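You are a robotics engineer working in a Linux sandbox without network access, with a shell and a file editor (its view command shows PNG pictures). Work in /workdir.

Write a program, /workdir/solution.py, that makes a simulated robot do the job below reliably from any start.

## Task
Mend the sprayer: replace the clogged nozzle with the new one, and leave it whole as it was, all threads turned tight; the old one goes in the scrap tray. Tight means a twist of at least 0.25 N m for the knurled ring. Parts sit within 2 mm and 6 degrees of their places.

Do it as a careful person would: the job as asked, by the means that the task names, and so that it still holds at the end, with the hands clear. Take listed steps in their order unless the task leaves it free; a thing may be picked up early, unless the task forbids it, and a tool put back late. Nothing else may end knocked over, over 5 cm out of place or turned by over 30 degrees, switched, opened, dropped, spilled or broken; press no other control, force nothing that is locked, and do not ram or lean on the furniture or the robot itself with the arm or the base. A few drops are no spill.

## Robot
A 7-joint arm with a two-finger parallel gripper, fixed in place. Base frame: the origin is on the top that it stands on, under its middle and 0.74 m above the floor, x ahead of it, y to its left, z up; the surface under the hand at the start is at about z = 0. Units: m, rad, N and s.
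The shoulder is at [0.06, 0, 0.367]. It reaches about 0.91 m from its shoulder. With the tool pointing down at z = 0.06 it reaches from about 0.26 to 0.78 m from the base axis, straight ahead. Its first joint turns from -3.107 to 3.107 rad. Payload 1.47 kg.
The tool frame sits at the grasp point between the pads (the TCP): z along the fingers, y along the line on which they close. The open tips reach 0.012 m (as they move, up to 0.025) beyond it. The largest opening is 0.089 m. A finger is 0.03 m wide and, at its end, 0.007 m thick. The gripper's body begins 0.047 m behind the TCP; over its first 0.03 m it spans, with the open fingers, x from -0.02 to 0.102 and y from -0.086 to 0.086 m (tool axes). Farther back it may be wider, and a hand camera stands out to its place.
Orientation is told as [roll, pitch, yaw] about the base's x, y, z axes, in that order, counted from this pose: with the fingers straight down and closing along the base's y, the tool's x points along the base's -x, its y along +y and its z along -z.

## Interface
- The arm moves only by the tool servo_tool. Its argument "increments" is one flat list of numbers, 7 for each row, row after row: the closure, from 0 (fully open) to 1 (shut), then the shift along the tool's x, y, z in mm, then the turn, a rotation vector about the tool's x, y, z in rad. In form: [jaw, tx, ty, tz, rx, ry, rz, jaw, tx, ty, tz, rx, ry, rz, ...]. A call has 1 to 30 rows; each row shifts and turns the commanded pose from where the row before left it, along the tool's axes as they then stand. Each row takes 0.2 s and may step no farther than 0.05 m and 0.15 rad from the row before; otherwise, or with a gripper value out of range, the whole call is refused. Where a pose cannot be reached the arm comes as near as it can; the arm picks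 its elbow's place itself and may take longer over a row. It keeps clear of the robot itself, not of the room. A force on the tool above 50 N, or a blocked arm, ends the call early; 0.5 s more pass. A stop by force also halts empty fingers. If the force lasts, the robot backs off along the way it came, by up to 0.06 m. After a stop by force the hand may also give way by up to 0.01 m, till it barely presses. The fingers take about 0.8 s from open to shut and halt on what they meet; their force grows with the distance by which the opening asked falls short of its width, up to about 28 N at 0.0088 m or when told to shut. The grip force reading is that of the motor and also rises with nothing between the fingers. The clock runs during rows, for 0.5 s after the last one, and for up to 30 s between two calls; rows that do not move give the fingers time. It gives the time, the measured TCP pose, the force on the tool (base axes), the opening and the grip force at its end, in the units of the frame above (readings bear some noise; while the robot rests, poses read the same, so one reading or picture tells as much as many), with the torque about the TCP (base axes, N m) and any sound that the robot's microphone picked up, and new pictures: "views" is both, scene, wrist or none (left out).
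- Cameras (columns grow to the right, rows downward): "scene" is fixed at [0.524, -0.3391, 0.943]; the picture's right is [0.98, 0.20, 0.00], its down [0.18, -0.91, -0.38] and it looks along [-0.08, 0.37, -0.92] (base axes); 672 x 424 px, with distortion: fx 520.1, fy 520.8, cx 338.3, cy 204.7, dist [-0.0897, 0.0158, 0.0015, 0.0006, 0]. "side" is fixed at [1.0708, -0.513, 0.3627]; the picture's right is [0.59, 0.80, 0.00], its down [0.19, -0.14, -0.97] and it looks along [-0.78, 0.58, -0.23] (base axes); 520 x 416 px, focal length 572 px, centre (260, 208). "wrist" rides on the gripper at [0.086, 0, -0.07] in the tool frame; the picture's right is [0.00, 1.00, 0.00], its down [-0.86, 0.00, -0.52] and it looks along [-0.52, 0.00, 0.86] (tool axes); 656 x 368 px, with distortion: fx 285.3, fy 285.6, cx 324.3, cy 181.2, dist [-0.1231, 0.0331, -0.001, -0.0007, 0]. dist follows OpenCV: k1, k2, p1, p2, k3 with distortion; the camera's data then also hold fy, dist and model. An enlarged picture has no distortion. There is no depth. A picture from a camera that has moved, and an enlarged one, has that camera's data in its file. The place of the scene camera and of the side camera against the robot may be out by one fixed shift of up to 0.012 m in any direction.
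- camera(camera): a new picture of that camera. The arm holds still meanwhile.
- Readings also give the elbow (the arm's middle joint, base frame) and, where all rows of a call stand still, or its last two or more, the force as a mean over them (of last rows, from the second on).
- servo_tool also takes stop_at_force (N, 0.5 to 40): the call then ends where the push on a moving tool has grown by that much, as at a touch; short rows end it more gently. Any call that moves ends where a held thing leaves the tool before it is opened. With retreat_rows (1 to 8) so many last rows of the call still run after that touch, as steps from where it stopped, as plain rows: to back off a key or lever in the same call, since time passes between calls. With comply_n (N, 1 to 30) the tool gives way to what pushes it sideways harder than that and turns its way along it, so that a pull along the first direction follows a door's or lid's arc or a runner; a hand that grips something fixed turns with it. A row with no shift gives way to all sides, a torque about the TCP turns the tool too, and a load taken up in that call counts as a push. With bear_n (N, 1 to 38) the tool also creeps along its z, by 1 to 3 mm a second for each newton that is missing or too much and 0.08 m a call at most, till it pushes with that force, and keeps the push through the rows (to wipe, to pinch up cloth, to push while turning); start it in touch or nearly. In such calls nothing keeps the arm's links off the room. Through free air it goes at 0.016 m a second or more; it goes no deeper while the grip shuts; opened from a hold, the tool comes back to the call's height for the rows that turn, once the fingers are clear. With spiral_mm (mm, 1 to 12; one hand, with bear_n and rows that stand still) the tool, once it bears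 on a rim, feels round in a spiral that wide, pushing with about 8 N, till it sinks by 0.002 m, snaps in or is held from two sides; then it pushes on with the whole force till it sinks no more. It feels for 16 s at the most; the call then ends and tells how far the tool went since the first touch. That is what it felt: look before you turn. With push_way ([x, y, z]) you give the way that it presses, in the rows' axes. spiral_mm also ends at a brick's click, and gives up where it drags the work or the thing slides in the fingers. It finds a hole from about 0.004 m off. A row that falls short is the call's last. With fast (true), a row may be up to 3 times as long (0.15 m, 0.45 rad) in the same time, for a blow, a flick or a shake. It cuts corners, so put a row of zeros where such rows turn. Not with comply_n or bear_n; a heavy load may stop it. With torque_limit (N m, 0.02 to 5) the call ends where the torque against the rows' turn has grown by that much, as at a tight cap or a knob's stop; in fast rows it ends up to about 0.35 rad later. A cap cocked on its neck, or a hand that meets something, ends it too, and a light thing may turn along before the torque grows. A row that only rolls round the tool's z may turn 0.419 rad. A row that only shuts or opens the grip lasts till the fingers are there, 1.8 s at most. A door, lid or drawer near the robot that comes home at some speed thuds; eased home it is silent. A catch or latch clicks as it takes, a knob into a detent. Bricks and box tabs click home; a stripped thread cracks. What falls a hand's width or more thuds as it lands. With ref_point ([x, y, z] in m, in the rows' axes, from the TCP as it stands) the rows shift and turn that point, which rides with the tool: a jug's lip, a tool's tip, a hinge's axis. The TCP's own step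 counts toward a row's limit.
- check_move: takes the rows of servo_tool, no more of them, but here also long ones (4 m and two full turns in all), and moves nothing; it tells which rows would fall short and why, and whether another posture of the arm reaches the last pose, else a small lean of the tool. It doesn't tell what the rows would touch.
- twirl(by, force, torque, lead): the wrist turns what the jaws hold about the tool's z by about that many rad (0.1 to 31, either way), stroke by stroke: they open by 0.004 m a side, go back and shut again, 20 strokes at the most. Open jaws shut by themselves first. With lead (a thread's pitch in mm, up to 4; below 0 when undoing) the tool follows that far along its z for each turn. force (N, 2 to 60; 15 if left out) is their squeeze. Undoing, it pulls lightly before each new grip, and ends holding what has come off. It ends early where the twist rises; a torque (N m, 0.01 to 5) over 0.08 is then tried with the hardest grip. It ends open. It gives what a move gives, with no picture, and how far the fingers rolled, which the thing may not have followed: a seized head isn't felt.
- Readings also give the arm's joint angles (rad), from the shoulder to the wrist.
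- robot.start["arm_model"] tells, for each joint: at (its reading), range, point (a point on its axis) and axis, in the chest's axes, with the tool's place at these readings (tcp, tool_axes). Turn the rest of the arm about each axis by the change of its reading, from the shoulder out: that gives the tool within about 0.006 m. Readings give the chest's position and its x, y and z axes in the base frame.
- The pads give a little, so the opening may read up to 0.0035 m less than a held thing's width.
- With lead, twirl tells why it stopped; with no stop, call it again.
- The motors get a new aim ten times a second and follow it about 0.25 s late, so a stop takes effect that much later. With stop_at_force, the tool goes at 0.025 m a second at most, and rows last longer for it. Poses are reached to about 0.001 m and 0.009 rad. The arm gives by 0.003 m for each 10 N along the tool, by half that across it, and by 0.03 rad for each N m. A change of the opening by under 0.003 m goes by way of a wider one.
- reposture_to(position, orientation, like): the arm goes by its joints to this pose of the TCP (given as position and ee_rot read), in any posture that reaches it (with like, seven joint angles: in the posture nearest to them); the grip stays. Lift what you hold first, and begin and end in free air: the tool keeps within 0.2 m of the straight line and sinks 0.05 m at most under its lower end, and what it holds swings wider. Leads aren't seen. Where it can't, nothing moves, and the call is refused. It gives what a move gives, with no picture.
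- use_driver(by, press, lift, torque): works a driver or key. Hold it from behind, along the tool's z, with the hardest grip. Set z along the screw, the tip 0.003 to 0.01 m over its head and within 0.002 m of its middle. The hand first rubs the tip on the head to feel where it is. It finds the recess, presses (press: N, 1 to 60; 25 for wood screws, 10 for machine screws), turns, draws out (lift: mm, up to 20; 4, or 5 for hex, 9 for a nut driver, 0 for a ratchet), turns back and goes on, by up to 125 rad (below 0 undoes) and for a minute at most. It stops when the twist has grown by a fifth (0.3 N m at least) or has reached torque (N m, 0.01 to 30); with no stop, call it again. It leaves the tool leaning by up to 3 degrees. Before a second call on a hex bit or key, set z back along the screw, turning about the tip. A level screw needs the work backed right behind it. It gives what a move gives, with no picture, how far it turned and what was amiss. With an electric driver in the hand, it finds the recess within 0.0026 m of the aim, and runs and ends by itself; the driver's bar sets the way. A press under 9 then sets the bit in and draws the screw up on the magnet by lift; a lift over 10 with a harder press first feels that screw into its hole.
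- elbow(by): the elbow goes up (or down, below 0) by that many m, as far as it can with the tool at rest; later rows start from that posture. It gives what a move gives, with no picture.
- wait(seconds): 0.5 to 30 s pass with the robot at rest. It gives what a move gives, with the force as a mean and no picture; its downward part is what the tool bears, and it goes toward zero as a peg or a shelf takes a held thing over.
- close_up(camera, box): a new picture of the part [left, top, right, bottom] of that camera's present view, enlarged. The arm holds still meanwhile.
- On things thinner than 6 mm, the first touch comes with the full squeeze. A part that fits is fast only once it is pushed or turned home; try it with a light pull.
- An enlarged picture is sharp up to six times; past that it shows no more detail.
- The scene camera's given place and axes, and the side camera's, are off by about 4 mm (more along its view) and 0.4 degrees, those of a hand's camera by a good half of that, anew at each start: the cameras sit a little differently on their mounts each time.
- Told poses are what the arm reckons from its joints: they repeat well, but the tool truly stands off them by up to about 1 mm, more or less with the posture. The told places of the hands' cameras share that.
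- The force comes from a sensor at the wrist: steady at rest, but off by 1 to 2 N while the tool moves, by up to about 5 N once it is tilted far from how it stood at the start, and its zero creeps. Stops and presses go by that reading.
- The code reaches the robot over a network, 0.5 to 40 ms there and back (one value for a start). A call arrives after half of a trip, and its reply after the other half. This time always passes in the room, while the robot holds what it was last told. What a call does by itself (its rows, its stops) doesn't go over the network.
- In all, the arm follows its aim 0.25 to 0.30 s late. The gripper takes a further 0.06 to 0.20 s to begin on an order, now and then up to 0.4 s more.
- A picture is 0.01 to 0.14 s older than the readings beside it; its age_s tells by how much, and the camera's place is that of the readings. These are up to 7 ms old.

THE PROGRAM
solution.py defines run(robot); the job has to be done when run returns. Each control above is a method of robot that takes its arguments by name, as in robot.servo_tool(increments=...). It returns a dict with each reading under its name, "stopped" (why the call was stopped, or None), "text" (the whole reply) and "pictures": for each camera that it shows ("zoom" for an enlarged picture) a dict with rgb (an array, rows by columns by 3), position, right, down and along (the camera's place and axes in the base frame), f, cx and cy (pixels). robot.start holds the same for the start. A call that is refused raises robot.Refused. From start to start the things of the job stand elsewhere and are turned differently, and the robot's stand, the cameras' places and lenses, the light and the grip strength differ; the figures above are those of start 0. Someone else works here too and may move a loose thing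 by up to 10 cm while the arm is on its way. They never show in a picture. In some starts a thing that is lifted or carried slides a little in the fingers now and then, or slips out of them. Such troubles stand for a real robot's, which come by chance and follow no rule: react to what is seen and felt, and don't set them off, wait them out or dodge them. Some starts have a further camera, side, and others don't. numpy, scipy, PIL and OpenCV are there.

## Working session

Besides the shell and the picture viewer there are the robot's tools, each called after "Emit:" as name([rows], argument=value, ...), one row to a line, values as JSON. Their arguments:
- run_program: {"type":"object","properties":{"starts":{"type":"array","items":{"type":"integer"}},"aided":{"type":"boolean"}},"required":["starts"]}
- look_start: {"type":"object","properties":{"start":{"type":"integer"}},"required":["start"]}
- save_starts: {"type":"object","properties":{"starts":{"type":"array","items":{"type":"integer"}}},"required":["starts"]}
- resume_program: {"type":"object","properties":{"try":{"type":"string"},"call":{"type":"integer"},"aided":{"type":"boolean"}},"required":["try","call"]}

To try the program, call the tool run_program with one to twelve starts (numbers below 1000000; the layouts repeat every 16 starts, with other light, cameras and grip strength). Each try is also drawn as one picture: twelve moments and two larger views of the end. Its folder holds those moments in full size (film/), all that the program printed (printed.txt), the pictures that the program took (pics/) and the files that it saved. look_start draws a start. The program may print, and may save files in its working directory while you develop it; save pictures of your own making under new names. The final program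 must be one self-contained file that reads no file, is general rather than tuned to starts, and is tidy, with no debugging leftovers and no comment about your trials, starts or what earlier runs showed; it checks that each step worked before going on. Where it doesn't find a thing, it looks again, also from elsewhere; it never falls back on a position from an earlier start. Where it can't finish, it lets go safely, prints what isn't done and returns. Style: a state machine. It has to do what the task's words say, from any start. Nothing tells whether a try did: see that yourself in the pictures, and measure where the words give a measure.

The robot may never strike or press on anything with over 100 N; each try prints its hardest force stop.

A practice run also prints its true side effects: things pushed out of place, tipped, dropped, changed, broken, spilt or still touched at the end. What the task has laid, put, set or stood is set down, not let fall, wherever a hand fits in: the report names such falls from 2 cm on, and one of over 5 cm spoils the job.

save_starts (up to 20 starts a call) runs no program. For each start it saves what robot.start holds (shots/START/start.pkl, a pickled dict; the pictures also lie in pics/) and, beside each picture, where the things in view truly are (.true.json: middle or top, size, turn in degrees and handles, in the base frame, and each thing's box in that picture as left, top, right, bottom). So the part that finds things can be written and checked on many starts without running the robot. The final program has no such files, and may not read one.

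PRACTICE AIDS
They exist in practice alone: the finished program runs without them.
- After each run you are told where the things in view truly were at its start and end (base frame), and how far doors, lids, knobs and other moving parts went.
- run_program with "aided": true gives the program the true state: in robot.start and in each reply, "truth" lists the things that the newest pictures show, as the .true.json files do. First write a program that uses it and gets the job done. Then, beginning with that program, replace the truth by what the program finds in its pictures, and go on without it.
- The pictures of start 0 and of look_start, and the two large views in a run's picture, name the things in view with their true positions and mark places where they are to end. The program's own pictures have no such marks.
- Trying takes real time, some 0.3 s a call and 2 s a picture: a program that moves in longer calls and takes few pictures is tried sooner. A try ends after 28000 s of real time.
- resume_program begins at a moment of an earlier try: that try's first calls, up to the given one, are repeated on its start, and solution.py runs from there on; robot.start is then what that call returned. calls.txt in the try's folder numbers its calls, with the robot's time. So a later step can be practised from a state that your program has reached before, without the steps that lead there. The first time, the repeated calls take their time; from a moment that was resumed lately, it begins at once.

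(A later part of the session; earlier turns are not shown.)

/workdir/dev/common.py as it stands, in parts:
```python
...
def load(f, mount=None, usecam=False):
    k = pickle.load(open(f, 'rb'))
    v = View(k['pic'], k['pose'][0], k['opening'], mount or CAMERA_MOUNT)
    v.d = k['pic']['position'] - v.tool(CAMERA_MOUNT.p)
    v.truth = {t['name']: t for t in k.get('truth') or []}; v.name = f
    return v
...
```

Emit:
run_program(starts=[33,35,37,40,41,43,45,47], aided=true)

```text
start 33: the program ran to its end; ended at 852 s after 471 calls; force stops 0; side effects: none; picture: runs/027_start33/film.png
truly, at the start (base frame, m): new nozzle middle [0.464, 0.233, 0.01], turned 175.0 degrees; air cap middle [0.325, 0.075, 0.127], turned 0.0 degrees; knurled ring middle [0.325, 0.075, 0.106], turned 0.0 degrees; scrap tray top [0.605, 0.035, 0.004], turned 0.0 degrees
truly, at the end (base frame, m): new nozzle middle [0.325, 0.075, 0.107], turned -171.0 degrees; air cap middle [0.325, 0.075, 0.127], turned 0.0 degrees; knurled ring middle [0.325, 0.075, 0.106], turned -108.0 degrees; clogged nozzle middle [0.605, 0.035, 0.025], turned 59.0 degrees; scrap tray top [0.605, 0.035, 0.004], turned 0.0 degrees; scrap tray middle [0.605, 0.035, 0.014], turned 0.0 degrees; nozzle block middle [0.492, 0.171, 0.009], turned 15.0 degrees
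! #18 untwist j3 -0.5 -> -0.1
! #29 untwist j3 0.5 -> 0.1
! #54 untwist j3 -0.5 -> -0.0
! #85 DROP carry air cap at [0.3257, 0.1743, 0.2045]
! #109 DROP lift baffle ring at [0.3251, 0.0746, 0.1827]
! #188 DROP carry new nozzle at [0.4596, -0.0753, 0.0911]
! #219 untwist j3 -0.8 -> -0.0
! #283 untwist j3 0.4 -> 0.0
! #298 not seen between fingers
! #298 grip baffle ring: Trouble('the baffle ring has moved')
! #318 DROP carry baffle ring at [0.4065, 0.0188, 0.19]
! #373 DROP fit air cap at [0.324, 0.0744, 0.2009]
! end: moves left 0 tight True tightenings 1 pics 95

start 35: the program ran to its end; ended at 1025 s after 426 calls; force stops 1, the hardest at 50 N; side effects: none; picture: runs/027_start35/film.png
truly, at the start (base frame, m): new nozzle middle [0.527, 0.251, 0.021], turned 156.0 degrees; air cap middle [0.375, 0.125, 0.127], turned 0.0 degrees; knurled ring middle [0.375, 0.125, 0.106], turned 0.0 degrees; scrap tray top [0.655, 0.085, 0.004], turned 0.0 degrees; leaflet middle [0.362, 0.4, 0.133], turned 2.0 degrees
truly, at the end (base frame, m): new nozzle middle [0.375, 0.125, 0.107], turned 156.0 degrees; air cap middle [0.375, 0.125, 0.127], turned -180.0 degrees; knurled ring middle [0.375, 0.125, 0.106], turned 155.0 degrees; clogged nozzle middle [0.655, 0.087, 0.025], turned 113.0 degrees; scrap tray top [0.655, 0.085, 0.004], turned 0.0 degrees; scrap tray middle [0.655, 0.085, 0.014], turned 0.0 degrees; nozzle block middle [0.52, 0.18, 0.009], turned 0.0 degrees
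! #49 lift knurled ring: Trouble('the knurled ring is caught')
! #69 DROP carry knurled ring at [0.3852, 0.0571, 0.1956]
! #106 DROP carry air cap at [0.4795, -0.0198, 0.0902]
! #147 untwist j3 -0.5 -> 0.0
! #247 not seen between fingers
! #247 grip air cap: Trouble('the air cap has moved')
! #265 DROP lift air cap at [0.4151, 0.013, 0.0795]
! #316 DROP carry knurled ring at [0.4258, -0.0547, 0.0917]
! end: moves left 0 tight True tightenings 1 pics 91

start 37: the program ran to its end; ended at 560 s after 301 calls; force stops 0; side effects: none; picture: runs/027_start37/film.png
truly, at the start (base frame, m): new nozzle middle [0.265, 0.001, 0.021], turned -55.0 degrees; air cap middle [0.325, 0.125, 0.127], turned 0.0 degrees; knurled ring middle [0.325, 0.125, 0.106], turned 0.0 degrees; scrap tray top [0.605, 0.085, 0.004], turned 0.0 degrees; leaflet middle [0.394, 0.406, 0.133], turned -10.0 degrees; nozzle block middle [0.47, 0.18, 0.009], turned 0.0 degrees
truly, at the end (base frame, m): new nozzle middle [0.15, -0.013, 0.01], turned -73.0 degrees; baffle ring middle [0.415, 0.102, 0.005], turned 0.0 degrees; air cap middle [0.32, 0.24, 0.013], turned 43.0 degrees; knurled ring middle [0.36, -0.056, 0.023], turned 177.0 degrees; clogged nozzle middle [0.605, 0.085, 0.025], turned 106.0 degrees; scrap tray top [0.605, 0.085, 0.004], turned 0.0 degrees; nozzle block middle [0.47, 0.18, 0.009], turned 0.0 degrees
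 0.0
! #129 DROP carry baffle ring at [0.4148, 0.101, 0.1901]
! #145 untwist j3 -0.5 -> 0.0
! #157 DROP lift clogged nozzle at [0.3245, 0.1256, 0.1655]
! #217 DROP carry new nozzle at [0.3248, 0.0532, 0.1912]
! #231 untwist j3 -0.3 -> 0.0
! #236 grip new nozzle: Trouble('the hand cannot get there')
! #243 grip new nozzle: Trouble('the hand cannot get there')
! #250 grip new nozzle: Trouble('the hand cannot get there')
! #257 grip new nozzle: Trouble('the hand cannot get there')
! #264 grip new nozzle: Trouble('the hand cannot get there')
! #271 grip new nozzle: Trouble('the hand cannot get there')
! #278 grip new nozzle: Trouble('the hand cannot get there')
! #285 grip new nozzle: Trouble('the hand cannot get there')
! #292 grip new nozzle: Trouble('the hand cannot get there')
! #299 grip new nozzle: GiveUp('this step keeps failing')
! end: moves left 4 tight False tightenings 0 pics 70

start 40: the program ran to its end; ended at 3255 s after 2186 calls; force stops 0; side effects: none; picture: runs/027_start40/film.png
truly, at the start (base frame, m): new nozzle middle [0.336, -0.228, 0.021], turned -14.0 degrees; air cap middle [0.283, -0.177, 0.127], turned -45.0 degrees; knurled ring middle [0.283, -0.177, 0.106], turned -45.0 degrees; scrap tray top [0.453, -0.403, 0.004], turned -45.0 degrees; leaflet middle [0.558, -0.093, 0.133], turned -59.0 degrees; nozzle block middle [0.424, -0.24, 0.009], turned -45.0 degrees
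truly, at the end (base frame, m): new nozzle middle [0.283, -0.177, 0.107], turned -164.0 degrees; baffle ring middle [0.281, -0.178, 0.121], turned -30.0 degrees; air cap middle [0.341, -0.061, 0.013], turned 9.0 degrees; knurled ring middle [0.224, -0.296, 0.016], turned -142.0 degrees; clogged nozzle middle [0.453, -0.404, 0.025], turned 59.0 degrees; scrap tray top [0.453, -0.403, 0.004], turned -45.0 degrees; scrap tray middle [0.453, -0.403, 0.014], turned -45.0 degrees; nozzle block middle [0.424, -0.24, 0.009], turned -45.0 degrees; leaflet middle [0.558, -0.093, 0.133], turned -59.0 degrees
baffle ring: Trouble('the baffle ring is not to be found')
! #1658 untwist j3 -0.6 -> -0.1
! #1670 untwist j3 0.5 -> 0.0
! #1689 untwist j3 -0.5 -> -0.0
! #1708 untwist j3 0.3 -> 0.0
! #1715 untwist j3 -0.4 -> -0.0
! #1724 untwist j3 0.5 -> 0.0
! #1731 untwist j3 -0.4 -> -0.0
! #1750 untwist j3 0.5 -> 0.0
! #1791 look baffle ring: Trouble('the baffle ring is not to be found')
! #1800 untwist j3 -0.6 -> -0.1
! #1816 untwist j3 0.3 -> 0.0
! #1876 grip baffle ring: Trouble('the hand cannot get there')
! #1919 untwist j3 0.3 -> 0.0
! #1930 untwist j3 -0.5 -> -0.0
! #1968 look baffle ring: Trouble('the baffle ring is not to be found')
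! #2085 look baffle ring: Trouble('the baffle ring is not to be found')
! #2183 look baffle ring: Trouble('the baffle ring is not to be found')
! #2183 recover baffle ring: GiveUp('this step keeps failing')
! end: moves left 3 tight False tightenings 0 pics 625

start 41: the program ran to its end; ended at 918 s after 479 calls; force stops 0; side effects: none; picture: runs/027_start41/film.png
truly, at the start (base frame, m): new nozzle middle [0.457, -0.011, 0.021], turned -164.0 degrees; air cap middle [0.375, 0.025, 0.127], turned 0.0 degrees; knurled ring middle [0.375, 0.025, 0.106], turned 0.0 degrees; scrap tray top [0.655, -0.015, 0.004], turned 0.0 degrees
truly, at the end (base frame, m): new nozzle middle [0.375, 0.025, 0.107], turned 80.0 degrees; air cap middle [0.375, 0.025, 0.127], turned 180.0 degrees; knurled ring middle [0.375, 0.025, 0.106], turned -105.0 degrees; clogged nozzle middle [0.653, -0.014, 0.014], turned -76.0 degrees; scrap tray top [0.655, -0.015, 0.004], turned 0.0 degrees; scrap tray middle [0.655, -0.015, 0.014], turned 0.0 degrees; nozzle block middle [0.52, 0.08, 0.009], turned 0.0 degrees; leaflet middle [0.392, 0.312, 0.133], turned 1.0 degrees
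! #16 untwist j3 -0.5 -> -0.0
! #110 DROP carry baffle ring at [0.4799, -0.1002, 0.1901]
! #123 untwist j3 0.6 -> -0.0
! #141 DROP carry clogged nozzle at [0.4888, 0.0169, 0.2002]
! #177 untwist j3 -0.7 -> -0.0
! #192 DROP lift new nozzle at [0.4577, -0.0108, 0.0774]
! #288 DROP carry baffle ring at [0.4478, -0.0818, 0.1916]
! #309 untwist j3 0.5 -> 0.0
! #341 DROP carry air cap at [0.3794, 0.1404, 0.2054]
! #414 DROP carry knurled ring at [0.3855, -0.0698, 0.1912]
! end: moves left 0 tight True tightenings 1 pics 96

start 43: the program ran to its end; ended at 791 s after 373 calls; force stops 0; side effects: gun clogged was dropped, not set down; picture: runs/027_start43/film.png
truly, at the start (base frame, m): new nozzle middle [0.224, -0.095, 0.021], turned 90.0 degrees; air cap middle [0.325, -0.025, 0.127], turned 0.0 degrees; knurled ring middle [0.325, -0.025, 0.106], turned 0.0 degrees; scrap tray top [0.605, -0.065, 0.004], turned 0.0 degrees; nozzle block middle [0.47, 0.03, 0.009], turned 0.0 degrees; scrap tray middle [0.605, -0.065, 0.014], turned 0.0 degrees; leaflet middle [0.367, 0.203, 0.133], turned -3.0 degrees
truly, at the end (base frame, m): new nozzle middle [0.325, -0.025, 0.107], turned 105.0 degrees; air cap middle [0.325, -0.025, 0.127], turned -1.0 degrees; knurled ring middle [0.325, -0.025, 0.106], turned -83.0 degrees; clogged nozzle middle [0.616, -0.047, 0.014], turned 86.0 degrees; scrap tray top [0.611, -0.065, 0.004], turned -1.0 degrees; scrap tray middle [0.611, -0.065, 0.014], turned -1.0 degrees; nozzle block middle [0.47, 0.03, 0.009], turned 0.0 degrees; leaflet middle [0.367, 0.203, 0.133], turned -3.0 degrees
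! #24 untwist j3 0.4 -> 0.0
! #52 untwist j3 -0.5 -> -0.0
! #100 untwist j3 0.5 -> 0.0
! #142 DROP carry clogged nozzle at [0.5366, -0.0515, 0.1997]
! #231 DROP lift baffle ring at [0.4602, -0.0596, 0.0866]
! #276 not seen between fingers
! #276 grip air cap: Trouble('the air cap has moved')
! #303 DROP carry air cap at [0.3259, -0.0255, 0.2057]
! #331 DROP fit knurled ring at [0.3255, -0.0249, 0.1874]
! end: moves left 0 tight True tightenings 1 pics 81

start 45: the program ran to its end; ended at 783 s after 370 calls; force stops 0; side effects: none; picture: runs/027_start45/film.png
truly, at the start (base frame, m): new nozzle middle [0.353, 0.094, 0.021], turned -109.0 degrees; air cap middle [0.375, -0.025, 0.127], turned 0.0 degrees; knurled ring middle [0.375, -0.025, 0.106], turned 0.0 degrees; scrap tray top [0.655, -0.065, 0.004], turned 0.0 degrees; nozzle block middle [0.52, 0.03, 0.009], turned 0.0 degrees
truly, at the end (base frame, m): new nozzle middle [0.375, -0.025, 0.107], turned -124.0 degrees; air cap middle [0.375, -0.025, 0.127], turned 1.0 degrees; knurled ring middle [0.375, -0.025, 0.106], turned -53.0 degrees; clogged nozzle middle [0.655, -0.062, 0.025], turned -30.0 degrees; scrap tray top [0.655, -0.065, 0.004], turned 0.0 degrees; scrap tray middle [0.655, -0.065, 0.014], turned 0.0 degrees; nozzle block middle [0.52, 0.03, 0.009], turned 0.0 degrees; leaflet middle [0.427, 0.253, 0.133], turned -6.0 degrees
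! #24 untwist j3 0.5 -> 0.0
! #224 DROP lift air cap at [0.2796, -0.1593, 0.055]
! #245 untwist j3 0.4 -> 0.0
! #279 DROP fit knurled ring at [0.3744, -0.0246, 0.1888]
! #289 untwist j3 -0.5 -> -0.0
! end: moves left 0 tight True tightenings 2 pics 82

start 47: the program ran to its end; ended at 613 s after 307 calls; force stops 0; side effects: gun clogged was dropped, not set down; picture: runs/027_start47/film.png
truly, at the start (base frame, m): new nozzle middle [0.436, -0.032, 0.021], turned 18.0 degrees; air cap middle [0.275, 0.075, 0.127], turned 0.0 degrees; knurled ring middle [0.275, 0.075, 0.106], turned 0.0 degrees; clogged nozzle middle [0.275, 0.075, 0.107], turned 0.0 degrees; scrap tray top [0.555, 0.035, 0.004], turned 0.0 degrees; leaflet middle [0.371, 0.333, 0.133], turned -13.0 degrees; nozzle block middle [0.42, 0.13, 0.009], turned 0.0 degrees; scrap tray middle [0.555, 0.035, 0.014], turned 0.0 degrees
truly, at the end (base frame, m): new nozzle middle [0.275, 0.075, 0.107], turned 41.0 degrees; air cap middle [0.275, 0.075, 0.127], turned 179.0 degrees; knurled ring middle [0.275, 0.075, 0.106], turned -109.0 degrees; clogged nozzle middle [0.581, 0.065, 0.014], turned 101.0 degrees; scrap tray top [0.555, 0.035, 0.004], turned 0.0 degrees; scrap tray middle [0.555, 0.035, 0.014], turned 0.0 degrees; nozzle block middle [0.42, 0.13, 0.009], turned 0.0 degrees; leaflet middle [0.371, 0.333, 0.133], turned -13.0 degrees
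! #50 untwist j3 -0.5 -> -0.0
! #81 DROP carry air cap at [0.2801, 0.1802, 0.2044]
! #86 untwist j3 0.5 -> 0.0
! #137 DROP carry clogged nozzle at [0.4846, 0.0594, 0.2001]
! #171 DROP carry new nozzle at [0.2755, 0.0751, 0.1907]
! #184 untwist j3 0.5 -> 0.0
! #204 DROP fit baffle ring at [0.2755, 0.0749, 0.1865]
! #224 untwist j3 0.3 -> 0.0
! end: moves left 0 tight True tightenings 1 pics 68
```

```bash
cd /workdir/runs/027_start35; sed -n '/^== grip knurled/,/#6[0-9] /p' log.txt | head -48 | grep -vE 'recognise|pic v' | sed -E 's/stopped in row ([0-9]+).*/STOP\1/; s/r\[[^]]*\] //' | cut -c1-250
```

```text
== grip knurled ring set aside call 34
      #36 servo3  t50 p[0.3749, 0.1249, 0.1857] F[0.2, -0.1, -0.1] T0.01 op 0.0598/0.2 j[0.1, -0.2, 0.3, 2.7, 0.1, 0.6, 0.3]   
      #37 servo3  t52 p[0.3749, 0.1249, 0.1857] F[0.2, -0.4, 0.0] T0.01 op 0.0568/0.1 j[0.1, -0.2, 0.3, 2.7, 0.1, 0.6, 0.3]   
      #38 servo16 {'stop_at_force': 6} t56 p[0.3745, 0.125, 0.1259] F[0.3, 0.0, -0.5] T0.01 op 0.0568/0.0 j[0.1, 0.0, 0.3, 2.7, -0.0, 0.4, 0.4]   
      #39 servo2  t57 p[0.3744, 0.1251, 0.1259] F[0.4, -0.1, -0.4] T0.01 op 0.0568/0.0 j[0.1, 0.0, 0.3, 2.7, -0.0, 0.4, 0.4]   
   in hand: expected [ 0.5  0.1 19.1] seen off [-0.3 -0.1 -0.5] [-0.  0.  0.] true off [0.1 0.  0.8]
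      #41 servo3  t59 p[0.3744, 0.1251, 0.1259] F[-2.4, -0.5, 0.9] T0.01 op 0.0449/27.6 j[0.1, 0.0, 0.3, 2.7, -0.0, 0.4, 0.4]   
== unscrew knurled ring set aside call 41
      #42 twirl {'by': -31, 'force': 60, 'lead': -1.5} t121 p[0.3747, 0.1252, 0.1291] F[0.4, -0.1, -0.3] T0.01 op 0.0673/0.0 j[0.1, 0.0, 0.3, 2.7, -0.0, 0.4, -2.6] -12.409  
      #43 twirl {'by': -31, 'force': 60, 'lead': -1.5} t190 p[0.3742, 0.1251, 0.132] F[0.5, -0.3, -0.2] T0.01 op 0.0673/0.1 j[0.2, -0.0, 0.2, 2.7, 0.0, 0.4, -2.6] -12.566  
      #44 twirl {'by': -31, 'force': 60, 'lead': -1.5} t265 p[0.3752, 0.1251, 0.1349] F[0.2, 0.1, -0.4] T0.01 op 0.0673/0.1 j[0.2, -0.0, 0.2, 2.7, 0.0, 0.5, 0.9] -5.917  
      #45 twirl {'by': -31, 'force': 60, 'lead': -1.5} t330 p[0.3754, 0.1247, 0.138] F[0.6, 0.0, -0.5] T0.0 op 0.0673/0.1 j[0.2, -0.0, 0.2, 2.7, 0.0, 0.5, -1.2] -8.046  
      #46 twirl {'by': -31, 'force': 60, 'lead': -1.5} t397 p[0.3747, 0.1244, 0.1434] F[0.1, -0.3, -0.2] T-0.1 op 0.0439/27.2 j[0.2, -0.0, 0.2, 2.7, 0.0, 0.5, -0.5] -11.711 the force on the tool passed its limit at 50 N (the readings are from after t
== lift knurled ring set aside call 46
      #47 servo16 {'stop_at_force': 12} t398 p[0.3746, 0.1244, 0.1435] F[0.4, 0.2, 0.1] T0.0 op 0.0439/26.7 j[0.2, -0.0, 0.2, 2.7, 0.0, 0.5, -0.5]  STOP3
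      #48 servo3  t400 p[0.3746, 0.1244, 0.1434] F[0.7, 0.3, -0.3] T0.01 op 0.0568/0.0 j[0.2, -0.0, 0.2, 2.7, 0.0, 0.5, -0.5]   
      #49 servo4  t401 p[0.3755, 0.1248, 0.2033] F[0.4, 0.1, -0.1] T0.0 op 0.0568/0.1 j[0.2, -0.2, 0.2, 2.7, 0.1, 0.7, -0.6]   
! #49 lift knurled ring: Trouble('the knurled ring is caught')
Trouble: the knurled ring is caught.
== recover knurled ring set aside call 49
== look knurled ring set aside call 49
      #51 servo3  t402 p[0.3754, 0.1247, 0.2097] F[0.9, 0.0, -0.1] T0.0 op 0.0568/0.0 j[0.2, -0.2, 0.2, 2.7, 0.1, 0.7, -0.7]   
      #52 servo3  t403 p[0.3747, 0.1243, 0.2098] F[1.0, 0.3, -0.3] T-0.01 op 0.0595/0.0 j[0.2, -0.3, 0.2, 2.7, 0.1, 0.7, -0.7]   
      #55 servo11  t407 p[0.3751, 0.1247, 0.1962] F[0.5, 0.0, -0.2] T-0.01 op 0.0595/0.0 j[0.0, -0.2, 0.3, 2.7, 0.1, 0.7, 0.5]   
   measured knurled ring [374.7 125.   96.4] tilt 0.0 yaw -179.7 err [-0.3  0.  -0.1] true 130.0 0
== grip knurled ring set aside call 56
      #58 servo3  t408 p[0.3745, 0.1246, 0.1912] F[0.5, 0.0, -0.1] T0.0 op 0.0595/0.2 j[0.0, -0.2, 0.3, 2.7, 0.1, 0.6, 0.5]   
      #59 servo3  t409 p[0.3745, 0.1246, 0.1911] F[0.5, -0.1, -0.2] T0.0 op 0.0568/0.0 j[0.0, -0.2, 0.3, 2.7, 0.1, 0.6, 0.5]   
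      #60 servo17 {'stop_at_force': 6} t413 p[0.3744, 0.1247, 0.13] F[0.5, -0.2, -0.1] T0.0 op 0.0568/0.1 j[0.0, 0.0, 0.4, 2.7, -0.0, 0.4, 0.6]   
== grip knurled ring fitted call 303
      #305 servo18  t758 p[0.4168, -0.0578, 0.0831] F[0.5, 0.7, -1.2] T0.04 op 0.0598/0.0 j[-0.1, 0.5, -0.0, 2.2, -0.2, 1.0, -0.2]   
      #306 servo3  t759 p[0.4168, -0.0578, 0.0831] F[0.5, 0.6, -1.3] T0.02 op 0.0561/0.0 j[-0.1, 0.5, -0.0, 2.2, -0.2, 1.0, -0.2]   
      #307 servo17 {'stop_at_force': 6} t763 p[0.3873, -0.0646, 0.03] F[0.7, 0.6, -1.4] T0.02 op 0.0561/0.0 j[-0.1, 0.6, -0.0, 2.3, -0.2, 0.8, -0.2]   
      #308 servo2  t764 p[0.3874, -0.0646, 0.03] F[0.7, 0.7, -1.7] T0.03 op 0.0561/0.1 j[-0.1, 0.6, -0.0, 2.3, -0.2, 0.8, -0.2]   
      #309 servo2  t765 p[0.3875, -0.0655, 0.0308] F[0.5, 0.7, -1.7] T0.03 op 0.0561/0.0 j[-0.1, 0.6, -0.0, 2.3, -0.2, 0.8, -0.2]   
   in hand: expected [-0.1 -0.3 17.9] seen off [ 0.3 -0.1 -0.2] [-0.5  1.4  0.3] true off [-0.2  0.5 -0.6]
      #311 servo3  t767 p[0.3876, -0.0654, 0.0308] F[0.6, 0.9, -1.6] T0.05 op 0.0445/27.5 j[-0.1, 0.6, -0.0, 2.3, -0.2, 0.8, -0.2]   
== lift knurled ring fitted call 311
      #312 servo16 {'stop_at_force': 12} t771 p[0.388, -0.0656, 0.0908] F[0.6, 0.6, -2.9] T0.03 op 0.0445/27.9 j[-0.1, 0.4, -0.0, 2.3, -0.2, 1.0, -0.2]   
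== carry knurled ring fitted call 312
```

```bash
cd /workdir; python3 - <<'E'
import pickle,glob
last=None
for f in sorted(glob.glob('runs/027_start33/v*.pkl')):
    k=pickle.load(open(f,'rb'))
    for t in k['truth'] or []:
        if t['name']=='nozzle block':
            c=(t['centre'],t['yaw'])
            if c!=last: print(f[-8:],k['tag'],c); last=c
E
```

```text
v002.pkl survey knurled ring ([0.492, 0.171, 0.009], 15.0)
```

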